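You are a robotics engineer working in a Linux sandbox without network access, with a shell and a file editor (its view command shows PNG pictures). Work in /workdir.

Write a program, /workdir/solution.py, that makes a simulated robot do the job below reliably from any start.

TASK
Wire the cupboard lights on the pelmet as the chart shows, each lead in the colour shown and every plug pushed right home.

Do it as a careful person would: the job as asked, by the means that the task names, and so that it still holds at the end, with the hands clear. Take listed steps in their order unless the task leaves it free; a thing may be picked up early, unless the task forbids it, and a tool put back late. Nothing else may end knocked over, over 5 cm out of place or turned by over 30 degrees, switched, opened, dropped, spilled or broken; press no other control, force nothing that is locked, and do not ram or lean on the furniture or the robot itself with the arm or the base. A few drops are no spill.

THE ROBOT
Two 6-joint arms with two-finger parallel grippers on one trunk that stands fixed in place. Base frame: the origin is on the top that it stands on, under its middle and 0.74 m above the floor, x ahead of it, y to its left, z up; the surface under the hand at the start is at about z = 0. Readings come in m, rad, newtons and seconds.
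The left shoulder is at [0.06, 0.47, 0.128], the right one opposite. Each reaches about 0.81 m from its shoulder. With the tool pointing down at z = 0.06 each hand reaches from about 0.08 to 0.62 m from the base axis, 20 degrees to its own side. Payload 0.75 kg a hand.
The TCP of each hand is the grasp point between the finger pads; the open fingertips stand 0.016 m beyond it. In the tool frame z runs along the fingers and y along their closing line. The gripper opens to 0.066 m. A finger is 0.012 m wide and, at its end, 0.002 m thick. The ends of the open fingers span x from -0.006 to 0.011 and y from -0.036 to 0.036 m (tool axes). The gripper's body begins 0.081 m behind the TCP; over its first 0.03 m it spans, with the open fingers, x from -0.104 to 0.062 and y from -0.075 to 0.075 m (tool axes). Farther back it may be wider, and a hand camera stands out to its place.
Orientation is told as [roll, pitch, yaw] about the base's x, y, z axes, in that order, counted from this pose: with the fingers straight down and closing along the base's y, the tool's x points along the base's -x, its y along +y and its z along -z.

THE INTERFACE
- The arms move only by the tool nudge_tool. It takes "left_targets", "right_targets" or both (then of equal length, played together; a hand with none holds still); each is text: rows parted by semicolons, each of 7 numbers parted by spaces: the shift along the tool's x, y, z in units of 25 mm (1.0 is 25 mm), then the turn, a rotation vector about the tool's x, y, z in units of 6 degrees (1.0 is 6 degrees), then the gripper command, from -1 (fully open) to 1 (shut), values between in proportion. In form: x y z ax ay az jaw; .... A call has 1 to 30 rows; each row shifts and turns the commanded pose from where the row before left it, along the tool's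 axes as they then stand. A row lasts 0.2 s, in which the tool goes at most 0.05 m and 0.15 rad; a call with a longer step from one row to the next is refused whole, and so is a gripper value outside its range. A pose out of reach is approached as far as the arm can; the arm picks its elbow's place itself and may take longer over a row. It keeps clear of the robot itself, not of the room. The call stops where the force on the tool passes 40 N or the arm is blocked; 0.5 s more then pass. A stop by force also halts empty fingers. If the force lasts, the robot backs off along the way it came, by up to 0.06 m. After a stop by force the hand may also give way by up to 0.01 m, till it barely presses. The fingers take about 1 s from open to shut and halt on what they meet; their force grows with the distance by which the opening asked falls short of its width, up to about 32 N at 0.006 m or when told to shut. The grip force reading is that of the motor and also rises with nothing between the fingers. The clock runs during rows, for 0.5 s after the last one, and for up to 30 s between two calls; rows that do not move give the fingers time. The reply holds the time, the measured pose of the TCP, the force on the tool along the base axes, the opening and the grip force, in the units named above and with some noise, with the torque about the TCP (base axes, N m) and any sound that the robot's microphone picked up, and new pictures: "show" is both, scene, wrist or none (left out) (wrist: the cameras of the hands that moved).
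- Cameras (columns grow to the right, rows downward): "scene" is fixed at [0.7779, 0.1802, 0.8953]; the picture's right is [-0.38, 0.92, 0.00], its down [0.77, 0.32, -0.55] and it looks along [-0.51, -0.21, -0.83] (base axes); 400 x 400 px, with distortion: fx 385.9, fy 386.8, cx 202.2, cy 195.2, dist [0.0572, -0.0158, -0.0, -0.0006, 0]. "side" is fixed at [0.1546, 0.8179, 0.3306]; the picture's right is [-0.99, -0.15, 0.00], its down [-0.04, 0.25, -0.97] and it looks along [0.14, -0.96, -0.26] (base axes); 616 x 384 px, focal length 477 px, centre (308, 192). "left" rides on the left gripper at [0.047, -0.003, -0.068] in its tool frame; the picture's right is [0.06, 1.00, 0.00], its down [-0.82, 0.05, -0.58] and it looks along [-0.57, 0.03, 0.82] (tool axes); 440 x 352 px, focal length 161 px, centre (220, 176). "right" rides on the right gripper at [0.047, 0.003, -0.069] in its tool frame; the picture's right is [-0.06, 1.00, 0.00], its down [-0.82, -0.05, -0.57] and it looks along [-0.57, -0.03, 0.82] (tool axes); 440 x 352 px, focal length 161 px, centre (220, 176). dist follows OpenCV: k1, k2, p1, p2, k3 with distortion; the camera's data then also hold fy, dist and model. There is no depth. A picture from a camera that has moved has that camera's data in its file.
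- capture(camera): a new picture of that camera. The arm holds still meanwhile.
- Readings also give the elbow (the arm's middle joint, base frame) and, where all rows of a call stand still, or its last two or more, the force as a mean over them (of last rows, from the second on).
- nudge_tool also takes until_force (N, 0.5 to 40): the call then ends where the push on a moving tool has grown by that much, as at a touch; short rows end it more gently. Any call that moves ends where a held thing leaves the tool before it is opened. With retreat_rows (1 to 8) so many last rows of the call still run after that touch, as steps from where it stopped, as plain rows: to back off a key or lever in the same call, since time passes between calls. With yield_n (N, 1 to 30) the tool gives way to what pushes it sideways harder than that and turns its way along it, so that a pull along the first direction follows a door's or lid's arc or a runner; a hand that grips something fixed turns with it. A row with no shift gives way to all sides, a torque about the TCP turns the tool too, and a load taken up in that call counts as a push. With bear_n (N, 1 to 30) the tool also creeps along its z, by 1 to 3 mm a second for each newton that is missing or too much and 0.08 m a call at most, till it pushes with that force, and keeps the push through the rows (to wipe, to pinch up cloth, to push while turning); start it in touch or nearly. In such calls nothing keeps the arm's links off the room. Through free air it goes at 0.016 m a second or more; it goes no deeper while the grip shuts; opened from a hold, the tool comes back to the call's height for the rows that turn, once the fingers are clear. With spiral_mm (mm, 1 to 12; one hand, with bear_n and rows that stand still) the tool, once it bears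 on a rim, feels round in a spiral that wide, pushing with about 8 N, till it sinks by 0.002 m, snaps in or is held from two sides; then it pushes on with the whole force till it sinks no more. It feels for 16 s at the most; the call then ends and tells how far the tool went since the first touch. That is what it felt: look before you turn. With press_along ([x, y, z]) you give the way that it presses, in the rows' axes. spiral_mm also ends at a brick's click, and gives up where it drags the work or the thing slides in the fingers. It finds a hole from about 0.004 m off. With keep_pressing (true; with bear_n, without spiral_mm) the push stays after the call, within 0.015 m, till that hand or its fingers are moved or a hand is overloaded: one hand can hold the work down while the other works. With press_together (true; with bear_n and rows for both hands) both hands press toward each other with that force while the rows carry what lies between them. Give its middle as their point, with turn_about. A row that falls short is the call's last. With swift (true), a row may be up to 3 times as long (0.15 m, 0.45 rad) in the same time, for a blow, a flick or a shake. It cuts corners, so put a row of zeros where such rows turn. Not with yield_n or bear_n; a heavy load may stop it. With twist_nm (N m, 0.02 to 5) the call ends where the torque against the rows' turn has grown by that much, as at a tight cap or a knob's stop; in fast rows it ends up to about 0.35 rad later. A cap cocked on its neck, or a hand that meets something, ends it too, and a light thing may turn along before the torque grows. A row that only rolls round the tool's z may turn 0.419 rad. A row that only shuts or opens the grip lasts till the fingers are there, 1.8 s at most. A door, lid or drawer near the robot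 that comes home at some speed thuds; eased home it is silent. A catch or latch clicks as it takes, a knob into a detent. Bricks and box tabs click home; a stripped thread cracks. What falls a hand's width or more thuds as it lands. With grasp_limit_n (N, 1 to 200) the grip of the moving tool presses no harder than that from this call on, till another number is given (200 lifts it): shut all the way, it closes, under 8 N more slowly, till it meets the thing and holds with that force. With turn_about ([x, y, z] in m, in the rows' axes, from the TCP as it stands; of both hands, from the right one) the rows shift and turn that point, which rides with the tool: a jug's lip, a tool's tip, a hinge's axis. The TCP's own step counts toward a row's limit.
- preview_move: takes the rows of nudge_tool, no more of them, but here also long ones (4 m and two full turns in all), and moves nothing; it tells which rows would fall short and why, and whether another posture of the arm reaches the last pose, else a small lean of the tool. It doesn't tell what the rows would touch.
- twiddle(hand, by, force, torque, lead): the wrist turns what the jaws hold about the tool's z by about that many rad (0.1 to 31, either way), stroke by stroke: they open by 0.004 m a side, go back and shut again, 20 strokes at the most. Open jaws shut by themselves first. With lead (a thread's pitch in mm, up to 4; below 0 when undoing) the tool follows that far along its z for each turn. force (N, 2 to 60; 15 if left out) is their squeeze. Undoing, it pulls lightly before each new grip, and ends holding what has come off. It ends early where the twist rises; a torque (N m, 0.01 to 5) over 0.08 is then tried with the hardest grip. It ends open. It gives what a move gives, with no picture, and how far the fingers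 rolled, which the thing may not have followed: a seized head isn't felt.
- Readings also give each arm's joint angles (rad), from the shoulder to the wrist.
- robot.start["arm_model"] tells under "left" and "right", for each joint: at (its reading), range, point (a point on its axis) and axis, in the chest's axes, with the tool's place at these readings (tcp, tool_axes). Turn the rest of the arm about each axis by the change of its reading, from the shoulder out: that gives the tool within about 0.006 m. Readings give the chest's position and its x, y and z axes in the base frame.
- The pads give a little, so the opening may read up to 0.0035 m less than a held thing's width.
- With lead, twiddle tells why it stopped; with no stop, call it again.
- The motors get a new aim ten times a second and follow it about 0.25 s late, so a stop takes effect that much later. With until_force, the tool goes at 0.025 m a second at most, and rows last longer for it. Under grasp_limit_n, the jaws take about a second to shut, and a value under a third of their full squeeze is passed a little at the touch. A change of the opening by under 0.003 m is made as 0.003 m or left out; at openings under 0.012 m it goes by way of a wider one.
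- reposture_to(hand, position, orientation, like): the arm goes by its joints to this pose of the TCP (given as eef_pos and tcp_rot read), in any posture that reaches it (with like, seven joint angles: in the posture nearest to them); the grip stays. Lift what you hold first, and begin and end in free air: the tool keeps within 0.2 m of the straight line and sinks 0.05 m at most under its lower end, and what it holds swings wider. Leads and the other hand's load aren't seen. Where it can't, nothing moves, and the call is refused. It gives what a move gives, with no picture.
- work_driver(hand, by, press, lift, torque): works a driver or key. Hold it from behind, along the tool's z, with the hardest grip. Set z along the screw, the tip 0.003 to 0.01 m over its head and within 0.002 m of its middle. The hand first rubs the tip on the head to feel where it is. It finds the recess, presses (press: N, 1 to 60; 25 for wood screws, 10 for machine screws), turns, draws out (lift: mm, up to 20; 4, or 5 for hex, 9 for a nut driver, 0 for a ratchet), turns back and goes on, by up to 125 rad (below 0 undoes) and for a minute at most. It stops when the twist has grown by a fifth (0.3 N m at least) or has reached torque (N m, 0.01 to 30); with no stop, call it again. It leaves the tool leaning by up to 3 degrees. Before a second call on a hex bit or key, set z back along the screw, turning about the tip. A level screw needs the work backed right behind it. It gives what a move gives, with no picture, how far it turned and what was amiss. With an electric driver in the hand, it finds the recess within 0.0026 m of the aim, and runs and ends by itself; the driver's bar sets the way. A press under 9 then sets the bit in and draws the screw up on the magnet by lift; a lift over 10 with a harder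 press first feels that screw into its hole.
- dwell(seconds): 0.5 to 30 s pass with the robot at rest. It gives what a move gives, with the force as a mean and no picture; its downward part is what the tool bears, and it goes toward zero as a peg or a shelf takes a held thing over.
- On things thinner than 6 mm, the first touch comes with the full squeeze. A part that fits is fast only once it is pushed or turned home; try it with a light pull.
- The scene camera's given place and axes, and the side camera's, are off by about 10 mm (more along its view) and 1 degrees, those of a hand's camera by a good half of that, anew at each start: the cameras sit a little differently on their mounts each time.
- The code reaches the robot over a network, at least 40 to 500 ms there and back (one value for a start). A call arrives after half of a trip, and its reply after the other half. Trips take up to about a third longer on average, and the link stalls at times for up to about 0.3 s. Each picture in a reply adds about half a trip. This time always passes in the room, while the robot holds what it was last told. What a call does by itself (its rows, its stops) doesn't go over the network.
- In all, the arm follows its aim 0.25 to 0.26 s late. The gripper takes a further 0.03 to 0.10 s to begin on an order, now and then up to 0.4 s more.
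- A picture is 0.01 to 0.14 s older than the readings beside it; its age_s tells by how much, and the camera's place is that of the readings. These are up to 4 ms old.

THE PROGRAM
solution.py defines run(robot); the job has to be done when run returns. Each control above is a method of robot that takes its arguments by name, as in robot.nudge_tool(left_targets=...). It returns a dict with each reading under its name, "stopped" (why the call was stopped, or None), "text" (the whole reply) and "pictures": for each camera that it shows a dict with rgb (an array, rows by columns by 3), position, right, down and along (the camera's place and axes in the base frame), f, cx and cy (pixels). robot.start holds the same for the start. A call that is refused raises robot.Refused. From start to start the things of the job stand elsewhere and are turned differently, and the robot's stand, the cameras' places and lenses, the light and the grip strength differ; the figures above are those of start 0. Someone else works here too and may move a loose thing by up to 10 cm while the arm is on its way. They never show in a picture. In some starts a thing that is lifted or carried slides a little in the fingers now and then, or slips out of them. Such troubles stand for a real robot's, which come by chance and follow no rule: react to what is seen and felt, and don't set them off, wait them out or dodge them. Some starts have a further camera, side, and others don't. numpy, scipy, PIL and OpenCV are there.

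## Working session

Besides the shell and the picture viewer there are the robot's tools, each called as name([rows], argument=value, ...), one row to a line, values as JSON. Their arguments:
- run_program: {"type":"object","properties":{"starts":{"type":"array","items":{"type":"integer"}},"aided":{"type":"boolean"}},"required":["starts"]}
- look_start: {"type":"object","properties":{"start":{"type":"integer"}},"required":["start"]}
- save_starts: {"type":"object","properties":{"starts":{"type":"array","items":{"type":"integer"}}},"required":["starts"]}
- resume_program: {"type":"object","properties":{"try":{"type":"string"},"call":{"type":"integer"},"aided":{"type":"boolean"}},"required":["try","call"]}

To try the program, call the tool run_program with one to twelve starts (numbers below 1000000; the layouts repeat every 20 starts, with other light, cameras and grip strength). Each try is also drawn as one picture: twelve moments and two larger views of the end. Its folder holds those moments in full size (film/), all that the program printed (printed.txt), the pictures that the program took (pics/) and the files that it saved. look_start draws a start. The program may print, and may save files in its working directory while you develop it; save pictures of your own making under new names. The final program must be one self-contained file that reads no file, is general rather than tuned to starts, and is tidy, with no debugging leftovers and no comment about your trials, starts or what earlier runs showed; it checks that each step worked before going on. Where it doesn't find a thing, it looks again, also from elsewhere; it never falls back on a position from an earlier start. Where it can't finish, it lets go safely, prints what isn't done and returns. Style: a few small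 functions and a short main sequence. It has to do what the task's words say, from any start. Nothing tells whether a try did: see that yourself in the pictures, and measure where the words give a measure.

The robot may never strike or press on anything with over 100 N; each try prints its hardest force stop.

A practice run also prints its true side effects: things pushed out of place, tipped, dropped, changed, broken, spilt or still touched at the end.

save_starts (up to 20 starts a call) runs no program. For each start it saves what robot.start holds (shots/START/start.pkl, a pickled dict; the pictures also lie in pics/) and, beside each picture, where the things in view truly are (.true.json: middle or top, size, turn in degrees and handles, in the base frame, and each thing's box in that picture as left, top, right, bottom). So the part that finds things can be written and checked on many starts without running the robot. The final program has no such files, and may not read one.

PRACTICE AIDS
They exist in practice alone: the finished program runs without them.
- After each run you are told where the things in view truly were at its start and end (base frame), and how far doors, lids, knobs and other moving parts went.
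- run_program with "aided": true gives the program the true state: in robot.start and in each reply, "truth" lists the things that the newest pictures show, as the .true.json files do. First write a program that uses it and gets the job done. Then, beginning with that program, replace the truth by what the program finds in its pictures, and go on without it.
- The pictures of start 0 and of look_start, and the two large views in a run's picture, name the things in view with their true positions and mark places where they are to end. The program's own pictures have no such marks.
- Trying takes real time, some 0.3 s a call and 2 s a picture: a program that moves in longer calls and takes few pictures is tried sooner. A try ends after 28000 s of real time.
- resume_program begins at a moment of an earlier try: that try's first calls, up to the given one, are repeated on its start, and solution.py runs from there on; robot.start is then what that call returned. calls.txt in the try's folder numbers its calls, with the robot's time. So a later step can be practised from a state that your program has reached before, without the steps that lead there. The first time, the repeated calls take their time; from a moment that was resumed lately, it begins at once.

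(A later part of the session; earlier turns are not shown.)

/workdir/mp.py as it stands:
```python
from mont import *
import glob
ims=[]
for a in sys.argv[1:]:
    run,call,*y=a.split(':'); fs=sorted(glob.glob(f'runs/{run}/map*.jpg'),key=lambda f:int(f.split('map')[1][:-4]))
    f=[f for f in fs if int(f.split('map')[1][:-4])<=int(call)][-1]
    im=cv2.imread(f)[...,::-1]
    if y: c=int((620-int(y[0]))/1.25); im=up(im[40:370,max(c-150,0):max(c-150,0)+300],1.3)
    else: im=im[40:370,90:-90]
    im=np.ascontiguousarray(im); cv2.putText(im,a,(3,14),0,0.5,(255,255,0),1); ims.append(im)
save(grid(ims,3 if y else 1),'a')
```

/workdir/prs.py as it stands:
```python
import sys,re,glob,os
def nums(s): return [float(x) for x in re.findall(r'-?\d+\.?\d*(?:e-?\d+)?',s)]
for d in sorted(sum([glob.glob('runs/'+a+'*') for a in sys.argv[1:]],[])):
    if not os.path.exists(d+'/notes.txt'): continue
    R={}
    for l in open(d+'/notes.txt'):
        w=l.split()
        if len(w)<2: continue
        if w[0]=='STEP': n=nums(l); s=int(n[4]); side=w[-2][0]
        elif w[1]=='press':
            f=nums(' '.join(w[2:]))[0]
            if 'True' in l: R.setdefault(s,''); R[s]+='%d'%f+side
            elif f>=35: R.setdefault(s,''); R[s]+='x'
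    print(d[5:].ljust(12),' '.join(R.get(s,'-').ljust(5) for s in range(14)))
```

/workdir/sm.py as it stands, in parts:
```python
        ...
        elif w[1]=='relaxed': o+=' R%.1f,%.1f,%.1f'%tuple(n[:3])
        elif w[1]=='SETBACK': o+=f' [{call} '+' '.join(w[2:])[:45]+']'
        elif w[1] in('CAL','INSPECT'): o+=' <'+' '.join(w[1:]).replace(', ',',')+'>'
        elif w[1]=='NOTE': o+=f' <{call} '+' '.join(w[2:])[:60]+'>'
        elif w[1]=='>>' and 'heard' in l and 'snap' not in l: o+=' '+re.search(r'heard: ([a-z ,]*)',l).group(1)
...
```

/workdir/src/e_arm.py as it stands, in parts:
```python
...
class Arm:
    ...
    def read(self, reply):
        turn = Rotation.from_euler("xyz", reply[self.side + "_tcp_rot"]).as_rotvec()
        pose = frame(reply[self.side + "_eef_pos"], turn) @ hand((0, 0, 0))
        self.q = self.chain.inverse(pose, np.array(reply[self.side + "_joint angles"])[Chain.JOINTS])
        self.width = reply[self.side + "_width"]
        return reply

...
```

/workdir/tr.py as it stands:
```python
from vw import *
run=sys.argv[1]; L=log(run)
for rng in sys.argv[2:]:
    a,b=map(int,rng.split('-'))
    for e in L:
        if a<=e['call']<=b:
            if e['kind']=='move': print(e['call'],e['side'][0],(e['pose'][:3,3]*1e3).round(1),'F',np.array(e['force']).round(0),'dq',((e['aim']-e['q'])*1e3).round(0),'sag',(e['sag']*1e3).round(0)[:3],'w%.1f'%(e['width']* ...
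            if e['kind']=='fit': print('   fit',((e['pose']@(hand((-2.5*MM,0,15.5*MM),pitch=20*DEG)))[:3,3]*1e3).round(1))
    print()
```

run_program(starts=[40,43,45,49,55,59], aided=true)

```text
start 40: the program ran to its end; ended at 2992 s after 1318 calls; force stops 16, the hardest at 46 N; side effects: none; picture: runs/021_start40/film.png
truly, at the start (base frame, m): red lead middle [0.195, 0.293, 0.003]; red plug middle [0.312, 0.334, 0.007], turned -80.0 degrees; red plug middle [0.309, 0.275, 0.007], turned -82.0 degrees; blue lead middle [0.262, 0.228, 0.003]; blue plug middle [0.384, 0.231, 0.007], turned -101.0 degrees; blue plug middle [0.371, 0.176, 0.007], turned -101.0 degrees; red lead middle [0.264, 0.061, 0.003]; red plug middle [0.365, 0.125, 0.007], turned -71.0 degrees; red plug middle [0.383, 0.072, 0.007], turned -71.0 degrees; white lead middle [0.234, -0.048, 0.003]; white plug middle [0.349, -0.009, 0.007], turned -85.0 degrees; white plug middle [0.354, -0.065, 0.007], turned -85.0 degrees; white lead middle [0.277, -0.177, 0.004]; white plug middle [0.394, -0.156, 0.007], turned -92.0 degrees; white plug middle [0.394, -0.211, 0.007], turned -98.0 degrees; blue lead middle [0.243, -0.233, 0.003]
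truly, at the end (base frame, m): red lead middle [0.338, 0.236, 0.015]; red plug middle [0.452, 0.264, 0.034], turned -90.0 degrees; red plug middle [0.451, 0.198, 0.034], turned -90.0 degrees; blue lead middle [0.324, 0.114, 0.016]; blue plug middle [0.453, 0.096, 0.034], turned -90.0 degrees; blue plug middle [0.326, 0.057, 0.007], turned -123.0 degrees; red lead middle [0.4, 0.01, 0.027]; red plug middle [0.451, 0.161, 0.034], turned -88.0 degrees; red plug middle [0.45, -0.054, 0.034], turned -91.0 degrees; white lead middle [0.35, -0.019, 0.026]; white plug middle [0.454, -0.003, 0.034], turned -90.0 degrees; white plug middle [0.454, -0.09, 0.034], turned 110.0 degrees; white lead middle [0.352, -0.141, 0.02]; white plug middle [0.454, -0.126, 0.034], turned -90.0 degrees; white plug middle [0.453, -0.213, 0.034], turned -90.0 degrees; blue lead middle [0.338, -0.283, 0.015]
Not done: the blue lead between sockets 4 and 5 from the left.
calls 1318 robot s 2992 real s 6667

start 43: the program ran to its end; ended at 1405 s after 712 calls; force stops 4, the hardest at 40 N; side effects: none; picture: runs/021_start43/film.png
truly, at the start (base frame, m): red lead middle [0.21, 0.327, 0.003]; red plug middle [0.319, 0.376, 0.007], turned -79.0 degrees; red plug middle [0.329, 0.321, 0.007], turned -79.0 degrees; blue lead middle [0.299, 0.236, 0.003]; blue plug middle [0.408, 0.29, 0.007], turned -77.0 degrees; blue plug middle [0.421, 0.236, 0.007], turned -77.0 degrees; red lead middle [0.308, 0.093, 0.003]; red plug middle [0.424, 0.12, 0.007], turned -90.0 degrees; red plug middle [0.424, 0.064, 0.007], turned -90.0 degrees; white lead middle [0.237, -0.002, 0.003]; white plug middle [0.349, 0.044, 0.007], turned -81.0 degrees; white plug middle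 [0.358, -0.011, 0.007], turned -81.0 degrees; white lead middle [0.256, -0.128, 0.003]; white plug middle [0.374, -0.101, 0.007], turned -91.0 degrees; white plug middle [0.374, -0.157, 0.007], turned -91.0 degrees; blue lead middle [0.255, -0.274, 0.003]
truly, at the end (base frame, m): red lead middle [0.425, 0.185, 0.032]; red plug middle [0.451, 0.312, 0.034], turned -84.0 degrees; red plug middle [0.45, 0.246, 0.034], turned -84.0 degrees; blue lead middle [0.337, 0.119, 0.016]; blue plug middle [0.454, 0.146, 0.034], turned -90.0 degrees; blue plug middle [0.454, 0.084, 0.034], turned -92.0 degrees; red lead middle [0.348, 0.104, 0.015]; red plug middle [0.452, 0.212, 0.034], turned -90.0 degrees; red plug middle [0.451, -0.004, 0.033], turned -90.0 degrees; white lead middle [0.338, 0.004, 0.016]; white plug middle [0.454, 0.047, 0.034], turned -90.0 degrees; white plug middle [0.454, -0.04, 0.034], turned -90.0 degrees; white lead middle [0.338, -0.116, 0.016]; white plug middle [0.454, -0.076, 0.034], turned -90.0 degrees; white plug middle [0.454, -0.163, 0.034], turned -90.0 degrees; blue lead middle [0.338, -0.238, 0.015]
calls 712 robot s 1404 real s 3016

start 45: the program ran to its end; ended at 1324 s after 618 calls; force stops 0; side effects: none; picture: runs/021_start45/film.png
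truly, at the start (base frame, m): red lead middle [0.129, 0.319, 0.003]; red plug middle [0.241, 0.361, 0.007], turned -83.0 degrees; red plug middle [0.248, 0.306, 0.007], turned -83.0 degrees; blue lead middle [0.13, 0.233, 0.003]; blue plug middle [0.25, 0.255, 0.007], turned -93.0 degrees; blue plug middle [0.247, 0.199, 0.007], turned -93.0 degrees; red lead middle [0.121, 0.136, 0.003]; red plug middle [0.241, 0.136, 0.007], turned -103.0 degrees; red plug middle [0.228, 0.082, 0.007], turned -103.0 degrees; white lead middle [0.19, 0.009, 0.003]; white plug middle [0.31, 0.029, 0.007], turned -94.0 degrees; white plug middle [0.306, -0.027, 0.007], turned -94.0 degrees; white lead middle [0.172, -0.079, 0.003]; white plug middle [0.292, -0.068, 0.007], turned -98.0 degrees; white plug middle [0.284, -0.123, 0.007], turned -98.0 degrees; blue lead middle [0.052, -0.162, 0.003]
truly, at the end (base frame, m): red lead middle [0.253, 0.238, 0.016]; red plug middle [0.351, 0.314, 0.034], turned -89.0 degrees; red plug middle [0.351, 0.248, 0.033], turned -90.0 degrees; blue lead middle [0.239, 0.129, 0.016]; blue plug middle [0.354, 0.146, 0.034], turned -90.0 degrees; blue plug middle [0.354, 0.083, 0.034], turned -90.0 degrees; red lead middle [0.248, 0.103, 0.016]; red plug middle [0.352, 0.212, 0.034], turned -90.0 degrees; red plug middle [0.351, -0.004, 0.033], turned -91.0 degrees; white lead middle [0.238, -0.002, 0.015]; white plug middle [0.354, 0.047, 0.034], turned -89.0 degrees; white plug middle [0.354, -0.04, 0.034], turned -90.0 degrees; white lead middle [0.238, -0.114, 0.015]; white plug middle [0.354, -0.076, 0.034], turned -90.0 degrees; white plug middle [0.354, -0.163, 0.034], turned -90.0 degrees; blue lead middle [0.237, -0.226, 0.017]
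calls 618 robot s 1324 real s 2468

start 49: the program ran to its end; ended at 1449 s after 700 calls; force stops 0; side effects: none; picture: runs/021_start49/film.png
truly, at the start (base frame, m): red lead middle [0.272, 0.421, 0.003]; red plug middle [0.39, 0.403, 0.007], turned -112.0 degrees; red plug middle [0.368, 0.351, 0.007], turned -112.0 degrees; blue lead middle [0.221, 0.185, 0.003]; blue plug middle [0.314, 0.262, 0.007], turned -62.0 degrees; blue plug middle [0.34, 0.212, 0.007], turned -62.0 degrees; red lead middle [0.216, 0.073, 0.003]; red plug middle [0.335, 0.059, 0.007], turned -112.0 degrees; red plug middle [0.314, 0.006, 0.007], turned -111.0 degrees; white lead middle [0.281, -0.01, 0.003]; white plug middle [0.401, 0.009, 0.007], turned -95.0 degrees; white plug middle [0.397, -0.047, 0.007], turned -95.0 degrees; white lead middle [0.246, -0.136, 0.003]; white plug middle [0.358, -0.091, 0.007], turned -82.0 degrees; white plug middle [0.367, -0.146, 0.007], turned -85.0 degrees; blue lead middle [0.294, -0.164, 0.003]
truly, at the end (base frame, m): red lead middle [0.349, 0.242, 0.019]; red plug middle [0.451, 0.314, 0.035], turned -90.0 degrees; red plug middle [0.451, 0.248, 0.033], turned -90.0 degrees; blue lead middle [0.34, 0.132, 0.016]; blue plug middle [0.454, 0.146, 0.034], turned -90.0 degrees; blue plug middle [0.454, 0.083, 0.034], turned -90.0 degrees; red lead middle [0.349, 0.101, 0.013]; red plug middle [0.451, 0.212, 0.034], turned -89.0 degrees; red plug middle [0.451, -0.004, 0.034], turned -91.0 degrees; white lead middle [0.338, 0.009, 0.015]; white plug middle [0.454, 0.047, 0.034], turned -90.0 degrees; white plug middle [0.454, -0.04, 0.034], turned -90.0 degrees; white lead middle [0.337, -0.122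, 0.017]; white plug middle [0.454, -0.076, 0.034], turned -90.0 degrees; white plug middle [0.453, -0.163, 0.034], turned -90.0 degrees; blue lead middle [0.342, -0.207, 0.014]
calls 700 robot s 1449 real s 2702

start 55: the program ran to its end; ended at 1599 s after 764 calls; force stops 0; side effects: none; picture: runs/021_start55/film.png
truly, at the start (base frame, m): red lead middle [0.274, 0.332, 0.003]; red plug middle [0.366, 0.409, 0.007], turned -64.0 degrees; red plug middle [0.391, 0.358, 0.007], turned -64.0 degrees; blue lead middle [0.255, 0.173, 0.003]; blue plug middle [0.361, 0.239, 0.007], turned -68.0 degrees; blue plug middle [0.372, 0.187, 0.007], turned -70.0 degrees; red lead middle [0.201, 0.013, 0.004]; red plug middle [0.311, 0.064, 0.007], turned -76.0 degrees; red plug middle [0.319, 0.008, 0.007], turned -81.0 degrees; white lead middle [0.281, 0.088, 0.004]; white plug middle [0.398, 0.099, 0.007], turned -101.0 degrees; white plug middle [0.398, 0.042, 0.007], turned -99.0 degrees; white lead middle [0.288, -0.036, 0.003]; white plug middle [0.406, -0.06, 0.007], turned -116.0 degrees; white plug middle [0.382, -0.111, 0.007], turned -115.0 degrees; blue lead middle [0.254, -0.236, 0.003]
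truly, at the end (base frame, m): red lead middle [0.36, 0.235, 0.018]; red plug middle [0.451, 0.314, 0.034], turned -90.0 degrees; red plug middle [0.451, 0.248, 0.033], turned -91.0 degrees; blue lead middle [0.34, 0.122, 0.013]; blue plug middle [0.454, 0.146, 0.034], turned -90.0 degrees; blue plug middle [0.454, 0.083, 0.034], turned -90.0 degrees; red lead middle [0.348, 0.095, 0.017]; red plug middle [0.451, 0.212, 0.034], turned -89.0 degrees; red plug middle [0.452, -0.004, 0.034], turned -91.0 degrees; white lead middle [0.343, 0.027, 0.014]; white plug middle [0.454, 0.047, 0.034], turned -90.0 degrees; white plug middle [0.454, -0.04, 0.034], turned -90.0 degrees; white lead middle [0.338, -0.109, 0.017]; white plug middle [0.454, -0.076, 0.034], turned -90.0 degrees; white plug middle [0.454, -0.163, 0.034], turned -91.0 degrees; blue lead middle [0.338, -0.24, 0.014]
calls 764 robot s 1599 real s 3173

start 59: the program ran to its end; ended at 2900 s after 1330 calls; force stops 19, the hardest at 56 N; side effects: none; picture: runs/021_start59/film.png
truly, at the start (base frame, m): red lead middle [0.114, 0.221, 0.004]; red plug middle [0.214, 0.287, 0.007], turned -70.0 degrees; red plug middle [0.232, 0.234, 0.007], turned -70.0 degrees; blue lead middle [0.194, 0.21, 0.003]; blue plug middle [0.304, 0.262, 0.007], turned -78.0 degrees; blue plug middle [0.316, 0.207, 0.007], turned -78.0 degrees; red lead middle [0.167, 0.122, 0.003]; red plug middle [0.287, 0.155, 0.007], turned -83.0 degrees; red plug middle [0.278, 0.099, 0.007], turned -84.0 degrees; white lead middle [0.158, 0.047, 0.003]; white plug middle [0.273, 0.036, 0.007], turned -111.0 degrees; white plug middle [0.266, -0.017, 0.007], turned -111.0 degrees; white lead middle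 [0.117, -0.126, 0.003]; white plug middle [0.23, -0.081, 0.007], turned -81.0 degrees; white plug middle [0.238, -0.136, 0.007], turned -81.0 degrees; blue lead middle [0.099, -0.241, 0.004]
truly, at the end (base frame, m): red lead middle [0.248, 0.251, 0.015]; red plug middle [0.352, 0.314, 0.034], turned -90.0 degrees; red plug middle [0.351, 0.248, 0.034], turned -89.0 degrees; blue lead middle [0.242, 0.135, 0.018]; blue plug middle [0.354, 0.146, 0.034], turned -90.0 degrees; blue plug middle [0.354, 0.083, 0.034], turned -90.0 degrees; red lead middle [0.282, 0.181, 0.022]; red plug middle [0.351, 0.211, 0.034], turned -88.0 degrees; red plug middle [0.301, 0.102, 0.007], turned 178.0 degrees; white lead middle [0.262, 0.046, 0.014]; white plug middle [0.354, 0.047, 0.034], turned -90.0 degrees; white plug middle [0.354, -0.04, 0.034], turned -91.0 degrees; white lead middle [0.238, -0.116, 0.015]; white plug middle [0.354, -0.076, 0.034], turned -90.0 degrees; white plug middle [0.354, -0.163, 0.034], turned -90.0 degrees; blue lead middle [0.26, -0.302, 0.016]
Not done: the red lead between sockets 3 and 7 from the left.
Not done: the blue lead between sockets 12 and 13 from the left.
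calls 1330 robot s 2900 real s 5575
```

```bash
cd /workdir && python sm.py -b 021_start40 | cut -c1-330
```

```text
== 021_start40
 <CAL [515,520,523,518] [ 0.459 -0.051 -0.009]>
116 r(380,71,18)>6r0 <124 landed [-0.155 -1.965 -3.741]> <127 landed [1.388 2.53 4.951]> <129 landed [-0.114 0.987 3.892]> [129 something is in the fingers' way] <132 tow [346. 61.] [345. 25.]> <137 landed [ 0.119 -1.796 5.586]> <139 landed [-0.248 1.194 4.925]> w1.5
191 w(349,-65,6)>7r0 c0.28 <197 tow [260. -78.] [ 260. -108.]> w2.7 [203 the fingers hold the wrong thing]
216 r(318,260,24)>1l0 H1.02:4,1,0,1° E2.1,-1,-0 P18:10! R-0.2,-1.0,-0.1
249 w(348,-71,0)>7r0 c0.33 <252 sidestep [ 345. -106.]>
307 r(365,124,60)>2l0 c0.47 <313 tow [339. 75.] [338. 39.]> w2.7 [322 the fingers hold the wrong thing]
335 r(372,118,54)>2l0 w12.9 E2.4,-3,-0 P27:13! R3.0,-0.6,-0.4
407 w(348,-106,0)>7r0 c0.34 <413 tow [ 263. -101.] [262. -75.]> w2.7 [420 the fingers hold the wrong thing]
433 w(349,-106,0)>7r0 w12.5 H1.11:-6,1,-0,6° E-16.0,18,-4 P7:2 E1.0,4,-0 P27:14 <464 slack 0.07248511287006676> [464 stopped in row 6 (right hand): the force on t] P31:13 <465 slack 0.07343779105118992> [465 stopped in row 6 (right hand): the force on t] P35:13 H1.11:-2,-0,-0,-5° E5.6,-1,-2 P23:11 <477 slack 0.07165351133722679>
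571 w(386,-220,-42)>10r0 c0.37 <577 tow [ 356. -190.] [ 332. -227.]> w1.9
601 w(344,-31,132)>7r0 c0.47 <608 tow [340. -82.] [ 339. -116.]> w2.3 [615 the fingers hold the wrong thing]
628 w(345,-32,132)>7r0 c0.50 <632 sidestep [338. 25.]>
655 w(339,-229,-30)>10r0 c0.22 w14.1 [663 the fingers hold the wrong thing] <666 tow [ 302. -197.] [ 258. -199.]> w3.0 [675 the fingers hold the wrong thing]
688 b(431,123,-6)>4l0 [691 the plug isn't there]
703 b(366,157,-30)>4l0 T0.6 s0.35 c0.54 <706 sidestep [355. 104.]> w2.3 [711 the fingers hold the wrong thing] <714 tow [292. 181.] [258. 178.]> w0.0 [723 the fingers hold the wrong thing]
736 w(320,-215,-48)>10r0 s0.44 c0.38 <742 tow [ 272. -135.] [ 238. -150.]> w2.3 [748 the fingers hold the wrong thing]
797 w(340,-226,-30)>10r0 c0.30 E1.5,0,-0 P18:13! R-0.0,-0.5,-0.2
865 w(354,-16,90)>7r0 E3.3,0,-2 P13:3 E-0.8,3,-1 P7:-1 E0.7,1,-3 P7:2 E-0.3,3,0 P7:-0 H1.01:0,-0,1,-7° E1.2,1,-3 P27:14! R0.7,0.6,-0.4
935 b(430,141,78)>4l0 <943 landed [-4.599 -4.876 -0.857]> <948 landed [-3.79 -2.803 2.776]> <953 landed [-3.328 -3.36 2.529]> [953 something is in the fingers' way] <956 tow [358. 140.] [344. 109.]> <963 landed [9.136 4.212 3.623]> <968 landed [4.599 1.643 2.016]> <973 landed [6.057 3.846 1.252]> [973 something is in the fingers
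986 b(431,138,78)>4l0 <991 slack 0.06631933690015651> [991 stopped in row 23 (left hand): the force on t] <994 tow [364. 133.] [339. 108.]> w1.9 [1006 stopped in row 22 (left hand): the force on t]
1020 b(426,136,86)>4l0 [1023 the plug isn't there] <1036 missing [4]>
1054 b(355,110,-150)>4l0 T0.9 s0.48 <1067 test release> H0.59:3,-2,0,3° [1071 the plug has slipped out]
1083 b(358,104,-153)>4l0 [1087 the plug isn't there] <1100 missing [4]>
1118 b(427,18,-72)>4l0 E0.4,-4,-1 P23:6 <1141 slack 0.07613145936132337> [1141 stopped in row 3 (left hand): the force on th] P31:6 <1143 slack 0.08089910320839208> [1143 stopped in row 3 (left hand): the force on th] P35:3 E3.4,-1,2 P27:6 <1156 slack 0.07377862327869907> [1156 stopped in row 4 (left hand): the force on th] P31:
1177 b(354,56,-36)>4l0 T0.9 <1189 test release> H0.59:-2,1,-0,-5° [1193 the plug has slipped out]
1205 b(426,31,12)>4l0 T0.9 H0.98:-3,1,-0,6° E1.6,-2,-0 P27:17 [1229 stopped in row 4 (left hand): the force on th] P31:14 <1230 slack 0.07537228586700277> [1230 stopped in row 5 (left hand): the force on th] P35:14 H0.68:-2,1,0,-4° E3.6,1,-1 P23:15 <1242 slack 0.06999582277852683> [1242 stopped in row 6 (left hand): the force on
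```

```bash
cd /workdir && python mp.py 021_start40:191:-50 021_start40:307:80 021_start40:433:-70 021_start40:601:-50 021_start40:688:130 021_start40:935:130 021_start40:1054:100 021_start40:1118:50 021_start40:1205:50
```

```text
(no output)
```

View /workdir/v/a.png

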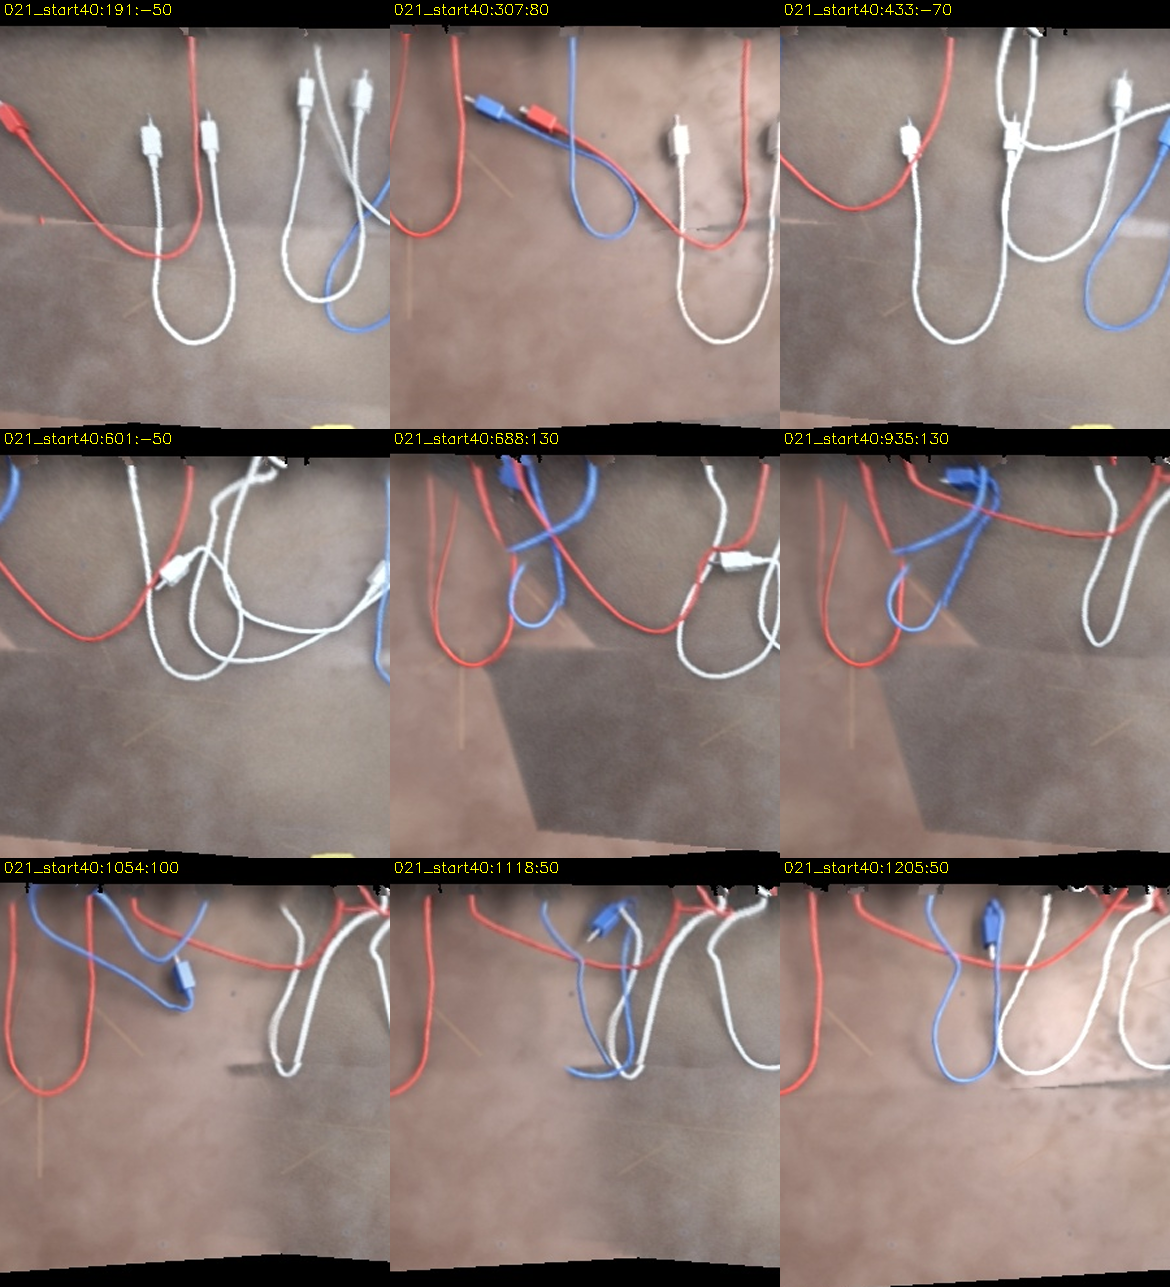

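```bash
cd /workdir && python - <<'E'
t=open('sm.py').read()
t=t.replace("        elif w[1]=='NOTE':","        elif w[1]=='NOTE' and w[2]=='landed': o+=' L%.0f,%.0f,%.0f'%tuple(n[:3])\n        elif w[1]=='NOTE' and w[2]=='slack': pass\n        elif w[1]=='NOTE' and w[2] in('tow','sidestep'): o+=f' <{call} {w[2][:4]} '+','.join('%.0f'%x for x in n)+'>'\n        elif w[1]=='NOTE':")
t=t.replace("o+=f' [{call} '+' '.join(w[2:])[:45]+']'","o+=f' [{call} '+re.sub(r'stopped in row \\d+ \\(\\w+ hand\\): the |the fingers hold the |something is in the |the plug ','',' '.join(w[2:]))[:15]+']'")
open('sm.py','w').write(t)
E
python sm.py -b 021_start{43,45,49,55,59} | cut -c1-230; for r in 021_start{40,43,45,49,55,59} 020_start{29,35,38,27}; do echo $r $(grep " width" runs/$r/notes.txt | awk '{printf "%.1f ", $3*1000}'); done
```

```text
== 021_start43
 <CAL [529,534,537,537] [ 0.459 0.001 -0.008]>
150 b(416,236,18)>4l0 H0.98:-0,-0,0,12° [166 force on the to]
184 b(367,184,0)>4l0 E0.7,3,-4 P7:1 E1.4,1,-2 P23:10 [214 force on the to] P27:10 [215 force on the to] P31:13 [216 force on the to] P35:15! R1.7,-0.9,-0.3
265 r(421,64,0)>6l10 L-0,-4,16 L-0,-4,16 L-0,-4,15 [274 fingers' way] <277 tow 385,64,379,18> w1.3
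371 r(415,120,6)>2l0 c0.21 L4,-2,10 L3,-2,9 L2,-2,10 [380 fingers' way] <383 tow 385,119,385,175> w1.7
508 w(419,-17,12)>7r0 L5,1,15 L4,1,13 L4,0,13 [517 fingers' way] <520 tow 376,-25,375,-49> w1.7
649 w(401,-359,-60)>13r0 E3.5,-0,-1 P27:16! R2.4,0.3,-1.4 <INSPECT [0,0,0,0,0,0,0,0,0,0,0,0,0,0] free []>
== 021_start45
 <CAL [535,535,250,4] [0.366 0.004 0.002]>
80 w(289,-122,-6)>10r0 c0.44 <83 side 284,-162>
103 b(168,-128,6)>11r0 c0.34 <106 side 170,-89>
358 w(295,-160,-12)>10r0 <368 test release> H0.71:-3,0,-0,-1° [372 has slipped out]
384 b(166,-236,-60)>12r0 s0.44 E3.6,-0,-1 P27:15! R1.4,-0.8,-1.0
558 w(315,32,0)>5l0 E3.5,-0,0 P13:13! R0.3,-0.4,-0.4 <INSPECT [0,0,0,0,0,0,0,0,0,0,0,0,0,0] free []>
== 021_start49
 <CAL [561,568,571,572] [0.466 0.003 0.005]>
152 w(403,13,6)>5l0 L2,-3,4 <166 test release> H0.71:-4,-2,-0,-5° [170 has slipped out]
286 w(372,-147,18)>10r0 c0.70 <292 tow 298,-166,279,-141> w2.2 [300 wrong thing]
313 w(374,-147,18)>10r0 c0.68 <316 side 360,-106>
441 w(403,-44,0)>7r0 <451 test release> H0.72:-1,-2,0,-5° [455 has slipped out]
502 w(436,-41,0)>7r0 <514 test release> H0.75:0,-1,0,2° [518 has slipped out]
637 r(367,341,60)>0l0 E3.9,0,1 P27:11! R2.0,-0.2,0.6 <INSPECT [0,0,0,0,0,0,0,0,0,0,0,0,0,0] free []>
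== 021_start55
 <CAL [573,579,582,582] [ 0.463 0. -0.004]>
219 r(314,64,12)>2l0 c0.52 <222 side 301,103> w12.3
242 r(307,95,6)>2l0 c0.35 <248 tow 234,86,220,57> w1.8
271 r(316,8,6)>6r5 c0.47 <274 side 308,49> w13.2
294 w(349,66,18)>7r0 c0.34 <297 side 344,15>
317 r(301,10,-6)>6r5 c0.45 <323 tow 202,-6,184,16> w2.0
414 w(346,14,-6)>7r0 c0.49 <420 tow 271,33,254,32> w2.1
442 w(254,18,-6)>7r0 c0.39 <445 side 239,57>
674 b(383,250,60)>3l0 c0.43 <677 side 382,290> w13.4
700 b(393,282,36)>3l0 E2.9,0,-1 P23:14! R1.1,0.3,-0.8 <INSPECT [0,0,0,0,0,0,0,0,0,0,0,0,0,0] free []>
== 021_start59
 <CAL [507,506,262,0] [0.364 0.005 0.011]>
48 r(230,235,18)>1l0 c0.44 <54 tow 183,218,182,202> w1.6
110 r(180,214,6)>1l0 c0.48 <113 side 180,146>
133 r(189,161,0)>1l0 c0.45 <139 tow 98,166,89,140> w2.2 [147 wrong thing]
160 r(191,161,0)>1l0 c0.43 w12.5 E3.2,-0,-0 P18:11! R1.5,0.5,-0.9
226 w(239,-135,12)>10r0 c0.26 <232 tow 203,-141,202,-166> w3.2 [240 wrong thing]
253 w(238,-136,6)>10r0 c0.52 <256 side 238,-50>
277 w(305,46,-90)>5l0 E2.9,-0,-1 P23:10 [299 force on the to] P27:11 [300 force on the to] P31:11 [301 force on the to] P35:15! R1.6,-0.9,-0.7
350 r(190,176,24)>6l0 T0.8 c0.54 <356 tow 163,164,162,135> w2.6 [364 wrong thing]
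377 r(210,182,30)>6l0 T0.7 s0.44 c0.45 <380 side 202,149> w1.3 [385 wrong thing] <388 tow 174,163,172,135> w2.6 [397 wrong thing]
410 r(211,182,30)>6l0 T0.8 s0.48 c0.51 <416 tow 160,160,160,134> w2.9 [424 wrong thing]
437 r(225,186,42)>6l0 T0.8 s0.33 c0.41 w1.9 [446 wrong thing] <449 tow 134,164,121,135> w2.6 [458 wrong thing]
471 r(223,187,32)>6l0 T0.8 s0.29 c0.44 <477 tow 200,151,186,119> w2.6 [485 wrong thing]
498 r(228,170,46)>6l0 T0.9 s0.39 c0.48 <501 side 196,206> w2.6 [505 wrong thing] <508 tow 149,145,149,119> w2.6 [517 wrong thing]
530 r(216,166,24)>6l0 T1.0 s0.39 c0.44 <536 tow 155,143,155,118> w2.6 [544 wrong thing]
557 r(211,168,29)>6l0 [560 isn't there] <572 missing [6]>
590 b(307,205,6)>4l0 c0.52 <596 tow 260,195,241,162> w1.3
618 r(182,161,6)>6l0 T0.9 s0.45 c0.50 <624 tow 113,189,111,129> w1.6
681 r(210,292,24)>0l0 [684 isn't there] <696 missing [0]>
783 w(260,-55,42)>10r0 c0.56 <789 tow 210,-100,209,-138> w1.6
847 b(345,-219,54)>11r0 [851 force on the to] <854 tow 292,-254,286,-225> w0.0 [860 wrong thing]
873 b(345,-219,54)>11r0 [877 force on the to] <880 tow 294,-251,286,-222> w0.0 [886 wrong thing]
899 b(253,150,12)>4l0 c0.22 w12.5 E-0.2,-1,-1 P27:10 [922 force on the to] P31:10 [923 force on the to] P35:10 E-0.5,-1,1 P27:10 [936 force on the to] P31:10 [937 force on the to] P35:15 [939 force on the to]
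957 b(263,99,-6)>4l0 c0.49 <963 tow 194,106,191,79> w1.9
986 r(336,50,-48)>6l0 s0.48 [990 force on the to] <993 tow 300,99,275,71> w1.3
1016 b(208,68,-6)>4l0 [1019 isn't there]
1031 b(182,30,-54)>4l0 s0.50 E3.6,-0,-1 P27:15! R2.4,-0.7,-1.2
1067 b(344,-221,60)>11r0 [1069 force on the to]
1081 b(345,-220,54)>11r0 L-7,3,4 [1088 force on the to] <1091 tow 301,-291,300,-284> w0.3 [1098 wrong thing]
1111 b(348,-224,60)>11r0 [1113 force on the to]
1125 b(346,-225,60)>11r0 [1127 force on the to]
1139 b(346,-224,60)>11r0 [1141 force on the to]
1153 b(350,-221,60)>11r0 [1157 force on the to] <1160 tow 304,-293,302,-282> w0.3 [1166 wrong thing]
1179 b(348,-227,60)>11r0 [1181 force on the to]
1193 b(348,-227,60)>11r0 [1195 force on the to]
1242 r(184,306,78)>0l0 H0.97:-0,-0,0,6° E3.6,-0,-1 P23:11! R2.7,-0.1,-1.5 <1276 missing []> <1294 missing []> <1312 missing []> [1330 no further plug]
021_start40 11.8 11.8 1.5 11.8 2.7 11.8 11.8 11.8 2.7 12.9 11.8 2.7 12.5 11.8 11.8 1.9 2.3 12.2 14.1 3.0 2.3 0.0 2.3 11.8 11.8 11.8 11.8 1.9 11.8 11.8 11.8 11.8
021_start43 11.9 11.9 11.9 11.9 11.9 11.9 1.3 11.9 11.9 1.7 11.9 11.9 11.9 1.7 11.9 11.9 11.9 11.9
021_start45 12.0 11.8 12.0 11.8 11.8 12.0 11.8 12.0 12.0 11.8 12.0 12.0 12.0 12.0 12.0 11.8 11.8
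021_start49 11.9 11.9 11.9 11.9 11.9 11.9 11.9 2.2 11.9 11.9 11.9 11.9 11.9 11.9 11.9 11.9 11.9 11.9 11.9
021_start55 11.9 11.8 11.9 11.8 11.9 12.3 1.8 13.2 11.9 2.0 11.8 11.8 2.1 12.2 11.8 11.9 11.9 11.9 11.8 11.9 13.4 11.9
021_start59 1.6 11.8 12.2 2.2 12.5 11.8 3.2 11.8 11.8 11.8 2.6 1.3 2.6 2.9 1.9 2.6 2.6 2.6 2.6 2.6 1.3 1.6 11.8 11.8 11.8 1.6 11.8 0.0 0.0 12.5 1.9 1.3 11.8 0.3 0.3 11.8 11.8
020_start29 11.9 11.9 11.9 11.9 4.0 1.4 2.9 11.9 11.9 11.9 11.9 11.9 1.1 11.9 2.5 11.9 11.9 11.9 11.9
020_start35 11.8 11.8 12.0 11.8 12.0 11.8 12.0 11.8 11.8 12.0 12.0 11.8 11.8 2.5 3.2 12.0
020_start38 11.8 11.8 11.8 11.8 11.8 11.8 11.8 11.8 11.8 11.8 11.8 11.8 1.0 1.6 11.8 1.3 11.8
020_start27 11.9 11.9 11.9 11.9 11.9 11.9 11.9 11.9 11.9 11.9 1.7 1.4 11.9 11.9 11.9 11.9
```

```bash
cd /workdir && python prs.py 021; python tr.py 021_start43 160-167 208-219 | cut -c1-130; python tr.py 021_start59 295-303 918-924 | cut -c1-130; python vw.py 021_start43 164 200 207 >/dev/null; cp v/a.png v/b.png
```

```text
021_start40  23l   18l   27l   23l   xxxx  23r   13r   xx27r 27r   23r   18r   27r   23r   23r  
021_start43  23l   23l   18l   18l   35l   18l   23r   27r   18r   23r   18r   23r   27r   27r  
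021_start45  18l   18l   23l   18l   18l   13l   13l   23r   18r   13r   18r   18r   27r   23r  
021_start49  27l   23l   23l   27l   23l   23l   18r   18r   23r   23r   23r   23r   27r   27r  
021_start55  18l   18l   18l   23l   23l   23l   18r   23r   27r   23r   23r   23r   27r   27r  
021_start59  23l   18l   18l   23l   xx27l 35l   -     18r   23r   18r   23r   -     23r   23r  
160 l [421.7  98.4  46.9] F [0. 7. 2.] dq [ 47.  -6. -12.   2. -12.   2.] sag [  5. -16. -13.] w11.9
161 l [421.4  98.3  46.7] F [0. 7. 3.] dq [ 46.  -7. -11.   3. -14.   0.] sag [  8. -15. -16.] w11.9
   fit [425.3  97.8  47.7]
162 l [427.7  97.3  38.6] F [ 4.  0. -3.] dq [ 45. -36. -11.  -7. -19.   1.] sag [  8. -15. -16.] w11.9
163 l [427.7  97.2  38.8] F [ 4.  1. -3.] dq [ 45. -35. -11.  -8. -19.   3.] sag [ 11. -18. -17.] w11.9
   fit [431.3  97.2  40.4]
164 l [427.4  93.3  43.6] F [-10.  15.  -2.] dq [ 36. -29. -32. -14. -30. -18.] sag [ 11. -18. -17.] w11.9
165 l [427.8  91.5  41.7] F [-22.  30.   4.] dq [ 34. -15. -40. -19. -40. -19.] sag [ 14. -19. -20.] w11.9
166 l [428.   95.2  38.4] F [-2.  2.  1.] dq [ 17. -21. -23.   0.  -9.  -4.] sag [ 17. -21. -23.] w11.9
167 l [428.   95.5  38.2] F [-3.  5.  1.] dq [ 18. -21. -25.   1.  -8.  -4.] sag [ 17. -21. -23.] w11.9

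208 l [431.1  84.6  49.1] F [-6. 17.  0.] dq [ 43. -10. -20.  13. -14.  23.] sag [ 26. -19. -13.] w11.9
209 l [432.1  82.7  47.4] F [-8. 14.  2.] dq [ 18.  -6. -30.   5. -16.  27.] sag [ 29. -19. -13.] w11.9
210 l [435.2  82.8  47.5] F [-9.  6.  4.] dq [-28. -13. -20.  -8. -10.  39.] sag [ 29. -19. -13.] w11.9
211 l [438.3  83.1  47.6] F [-20.   8.   4.] dq [-73. -12. -27. -19. -13.  39.] sag [ 29. -19. -13.] w12.2
212 l [438.9  83.   48. ] F [-28.  16.   2.] dq [-80. -11. -36. -26. -26.  27.] sag [ 29. -19. -13.] w12.2
213 l [440.5  82.9  48.1] F [-31.  20.   1.] dq [-78. -16. -38. -32. -37.  19.] sag [ 29. -19. -13.] w11.9
214 l [441.3  82.5  48.4] F [ 0.  0. -1.] dq [ 29. -19. -13.   8. -10.  13.] sag [ 29. -19. -13.] w11.9
215 l [444.   82.6  48.9] F [ 6. -6.  2.] dq [ 29. -19. -13.   8. -10.  13.] sag [ 29. -19. -13.] w11.9
216 l [445.7  82.5  49.2] F [ 0. -1.  1.] dq [ 29. -19. -13.   8. -10.  13.] sag [ 29. -19. -13.] w11.9
217 l [445.7  82.5  49.2] F [ 2. -2.  1.] dq [ 29. -20. -13.  10. -10.  15.] sag [ 29. -19. -13.] w11.9
218 l [445.7  82.5  49.2] F [-1.  2.  0.] dq [ 29. -19. -13.   8. -10.  13.] sag [ 29. -19. -13.] w11.9
219 l [445.8  82.5  49.3] F [-2.  1. -0.] dq [ 30. -19. -12.   8. -10.  14.] sag [ 29. -19. -13.] w26.7

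295 l [339.2  49.8  46.9] F [-11.   4.   1.] dq [-55.  -7. -18. -22.   6.   7.] sag [  1. -12.  -9.] w11.8
296 l [342.5  50.3  46.8] F [-18.   1.   2.] dq [-104.   -8.  -19.  -31.    1.    5.] sag [  1. -12.  -9.] w11.8
297 l [343.6  50.2  46.9] F [-23.  11.   0.] dq [-111.   -9.  -28.  -40.  -12.   -4.] sag [  1. -12.  -9.] w11.8
298 l [344.   50.1  47. ] F [-28.  12.   3.] dq [-112.  -11.  -37.  -45.  -26.  -21.] sag [  1. -12.  -9.] w11.8
299 l [344.5  49.4  47.6] F [ 1. -1. -1.] dq [  1. -12.  -9.  -3.   2.   4.] sag [  1. -12.  -9.] w11.8
300 l [344.6  49.3  47.6] F [ 1. -1. -1.] dq [  1. -12.  -9.  -3.   2.   4.] sag [  1. -12.  -9.] w11.8
301 l [348.6  49.7  48. ] F [ 4. -3.  0.] dq [  1. -12.  -9.  -3.   2.   4.] sag [  1. -12.  -9.] w11.8
302 l [348.6  49.8  48. ] F [ 4. -3. -1.] dq [  1. -12.  -9.  -2.   1.   3.] sag [  1. -12.  -9.] w11.8
303 l [348.6  49.8  48. ] F [ 3. -3. -1.] dq [  1. -12.  -9.  -3.   2.   4.] sag [  1. -12.  -9.] w11.8

918 l [341.6  86.3  47.7] F [-16.   2.   4.] dq [-95.  -6. -13. -29.  -4.   4.] sag [-0. -8. -8.] w12.2
919 l [342.7  86.5  47.7] F [-23.   3.   4.] dq [-118.   -6.  -24.  -37.   -7.   -9.] sag [-0. -8. -8.] w12.2
920 l [343.1  86.5  48. ] F [-27.  10.   2.] dq [-119.   -8.  -31.  -48.  -21.  -13.] sag [-0. -8. -8.] w12.2
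921 l [344.1  86.5  48. ] F [-30.  17.   4.] dq [-115.   -9.  -38.  -58.  -26.  -10.] sag [-0. -8. -8.] w12.2
922 l [344.2  85.7  48.4] F [ 1. -1.  1.] dq [-0. -8. -8. -4.  2.  1.] sag [-0. -8. -8.] w12.2
923 l [344.5  85.6  48.5] F [-0. -0.  2.] dq [-0. -8. -8. -4.  2.  1.] sag [-0. -8. -8.] w12.2
924 l [344.4  85.8  48.5] F [ 0. -2.  2.] dq [-0. -8. -8. -4.  1. -2.] sag [-0. -8. -8.] w12.2
Traceback (most recent call last):
  File "/workdir/vw.py", line 26, in <module>
    save(grid([crop(L,c,3) for c in C],4),'a')
               ~~~~^^^^^^^
  File "/workdir/vw.py", line 13, in crop
    e=[e for e in L if e['kind']=='view' and e['call']==call][0]; v=mkview(e)
      ~~~~~~~~~~~~~~~~~~~~~~~~~~~~~~~~~~~~~~~~~~~~~~~~~~~~~~~^^^
IndexError: list index out of range
```

```bash
cd /workdir && python tr.py 021_start43 148-160 184-189 196-201 | cut -c1-130; sed -n '/^15[0-9] /p' runs/021_start43/notes.txt | cut -c1-200; sed -n '155,160p' runs/021_start43/calls.txt | cut -c1-260
```

```text
148 l [294.6 360.7 209.6] F [ 4. -2.  4.] dq [  3. -13.  -6.  -2.   0.   1.] sag [  1. -13.  -5.] w65.7
149 l [294.6 360.7 209.5] F [ 4. -2.  2.] dq [  3. -13.  -6.  -2.   1.   1.] sag [  1. -10.  -8.] w65.7
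150 l [294.4 362.  207.6] F [1. 0. 2.] dq [ 4. -3. -1. -4.  2.  2.] sag [  1. -10.  -8.] w65.7
151 l [413.7 237.   99.4] F [-4.  4.  1.] dq [  8.   0. -20.  -8.   1.  14.] sag [  1. -10.  -8.] w49.8
152 l [412.8 234.6  61.3] F [ 0. -0.  3.] dq [  4.  -3.  -0. -11.  -5.  12.] sag [  3.  -9. -10.] w49.8
153 l [412.7 234.7  61.1] F [0. 1. 3.] dq [  4.  -3.  -1. -11.  -3.  14.] sag [  2. -10.  -9.] w49.8
   fit [412.5 233.3  22. ]
154 l [413.2 234.   36. ] F [ 0. -0.  3.] dq [-0. -4.  2. -3. -8. -2.] sag [  2. -10.  -9.] w27.1
155 l [414.8 231.7  27.8] F [-5.  4.  3.] dq [  6.  -3. -10.  -3.  -6.  -1.] sag [  2. -11.  -8.] w27.1
156 l [412.2 232.9  21.8] F [ 0. -1.  2.] dq [ 5. -1. -2. -2.  1.  1.] sag [  3. -11.  -5.] w26.7
157 l [411.8 234.   21. ] F [-1.  2.  7.] dq [ 5. -2. -5.  3.  0. -6.] sag [  2. -10.  -7.] w11.9
158 l [409.3 232.5  94.4] F [ 1. -1. -6.] dq [ -1. -27. -19.   1.   5.  -7.] sag [  2. -10.  -7.] w11.9
159 l [421.4 104.6  91. ] F [-8. 19. -5.] dq [ 50. -11. -33.   6. -12. -10.] sag [  2. -13. -10.] w11.9
160 l [421.7  98.4  46.9] F [0. 7. 2.] dq [ 47.  -6. -12.   2. -12.   2.] sag [  5. -16. -13.] w11.9

184 l [293.9 362.2 207.4] F [ 2. -1.  3.] dq [ 6. -1. -3. -8.  1.  3.] sag [ 11. -14.  -9.] w65.7
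185 l [361.7 176.3 102.5] F [-4.  4. -0.] dq [  1. -10.  -4.  -8. -16.   6.] sag [ 11. -14.  -9.] w49.8
186 l [362.7 180.   63.3] F [ 0. -0.  3.] dq [  0.  -4.   2. -12.  -4.  14.] sag [  8. -16.  -6.] w49.8
187 l [362.6 180.1  63.1] F [ 0. -1.  2.] dq [ -0.  -3.   1. -12.  -3.  14.] sag [  6. -14.  -7.] w49.8
   fit [361.7 181.1  22. ]
188 l [361.1 179.8  35.5] F [-0.  1.  3.] dq [-0. -7.  2. -5. -6.  4.] sag [  6. -14.  -7.] w26.7
189 l [362.8 178.5  28.2] F [-2.  2.  1.] dq [ -2.  -3. -14.   3.   1.  -5.] sag [  5. -14.  -7.] w26.7

196 l [418.   90.   48.5] F [2. 4. 4.] dq [29. -9. -6.  6. -8. 16.] sag [  9. -17. -11.] w11.9
   fit [418.5  89.6  48.1]
197 l [427.1  87.9  50.3] F [-5. 12.  2.] dq [ 30.  -9. -16.   3. -13.  26.] sag [  9. -17. -11.] w11.9
198 l [427.3  87.9  50.3] F [-4. 12.  1.] dq [ 30.  -9. -16.   3. -13.  27.] sag [ 12. -18. -10.] w11.9
   fit [427.6  87.3  50.2]
199 l [431.   87.   48.9] F [-6. 13.  0.] dq [ 31. -12. -15.   6. -15.  20.] sag [ 12. -18. -10.] w11.9
200 l [430.8  85.9  48.2] F [-4.  9.  2.] dq [ 31. -10. -19.   3. -16.  19.] sag [ 15. -19.  -8.] w11.9
201 l [431.3  84.3  45.6] F [-17.  20.   2.] dq [  9. -12. -23.  -4. -31.  28.] sag [ 18. -19. -10.] w11.9

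150 red 336,563:0.80/0.54 421,65:0.75/0.94 425,121:0.74/0.93 415,580:0.59/0.41 350,575:0.57/0.23 320,568:0.50/0.18 406,606:0.47/0.29 410,309:0.45/0.36 428,308:0.39/0.93 416,259:0.39/0.81 [(4.09, {2: 2
150 blue 405,290:0.89/0.98 416,236:0.79/0.98 370,-262:0.77/0.91 414,563:0.64/0.50 351,-209:0.63/0.90 436,578:0.54/0.49 322,581:0.50/0.40 398,570:0.42/0.06 388,286:0.42/0.37 400,229:0.41/0.97 [(8.26, {
150 white 346,41:0.89/0.98 356,-15:0.77/0.95 416,-406:0.64/0.95 369,-108:0.64/0.88 412,568:0.53/0.29 428,576:0.40/0.26 320,568:0.39/0.28 335,-170:0.31/0.42 312,-106:0.31/0.90 366,-159:0.20/0.85 [(9.39
150 
153 fit table 1.28 [-2.  -1.9 -0. ] [ 0.1 -0.1 -5.5] at [0.415 0.234 0.006] ('blue plug', [0.421, 0.236, 0.007], -77.0, 90)
153 hover 1.036445140838623 0.11204132
155    err [ 2.197 -1.415  1.753]
156    err [-0.49  -0.233 -0.251]
157 width 0.0119
155 332.3 s nudge_tool
156 334.1 s nudge_tool
157 335.3 s nudge_tool
158 337.1 s nudge_tool
159 339.4 s nudge_tool
160 341.4 s nudge_tool
```

```bash
cd /workdir && python mp.py 021_start43:150:200 021_start43:184:200 021_start43:265:120 021_start59:350:150 021_start59:847:-200 021_start59:899:120; python sm.py 021_start43 | head -8 | cut -c1-100
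```

```text
== 021_start43
 <CAL [529,534,537,537] [ 0.459 0.001 -0.008]>
48 w(411,-364,6)>9r0 E1.9,1,-1 P23:15! R0.8,-0.9,-1.1
82 r(316,376,12)>0l0 E3.6,-0,-1 P23:11! R1.3,-0.2,-0.2
116 r(326,318,18)>1l0 E3.6,-1,-1 P23:11! R1.4,-0.6,-0.6
150 b(416,236,18)>4l0 H0.98:-0,-0,0,12° [166 force on the to]
184 b(367,184,0)>4l0 E0.7,3,-4 P7:1 E1.4,1,-2 P23:10 [214 force on the to] P27:10 [215 force on the 
230 w(346,41,6)>5l0 E2.9,0,-1 P18:14! R1.5,-0.3,-0.6
```

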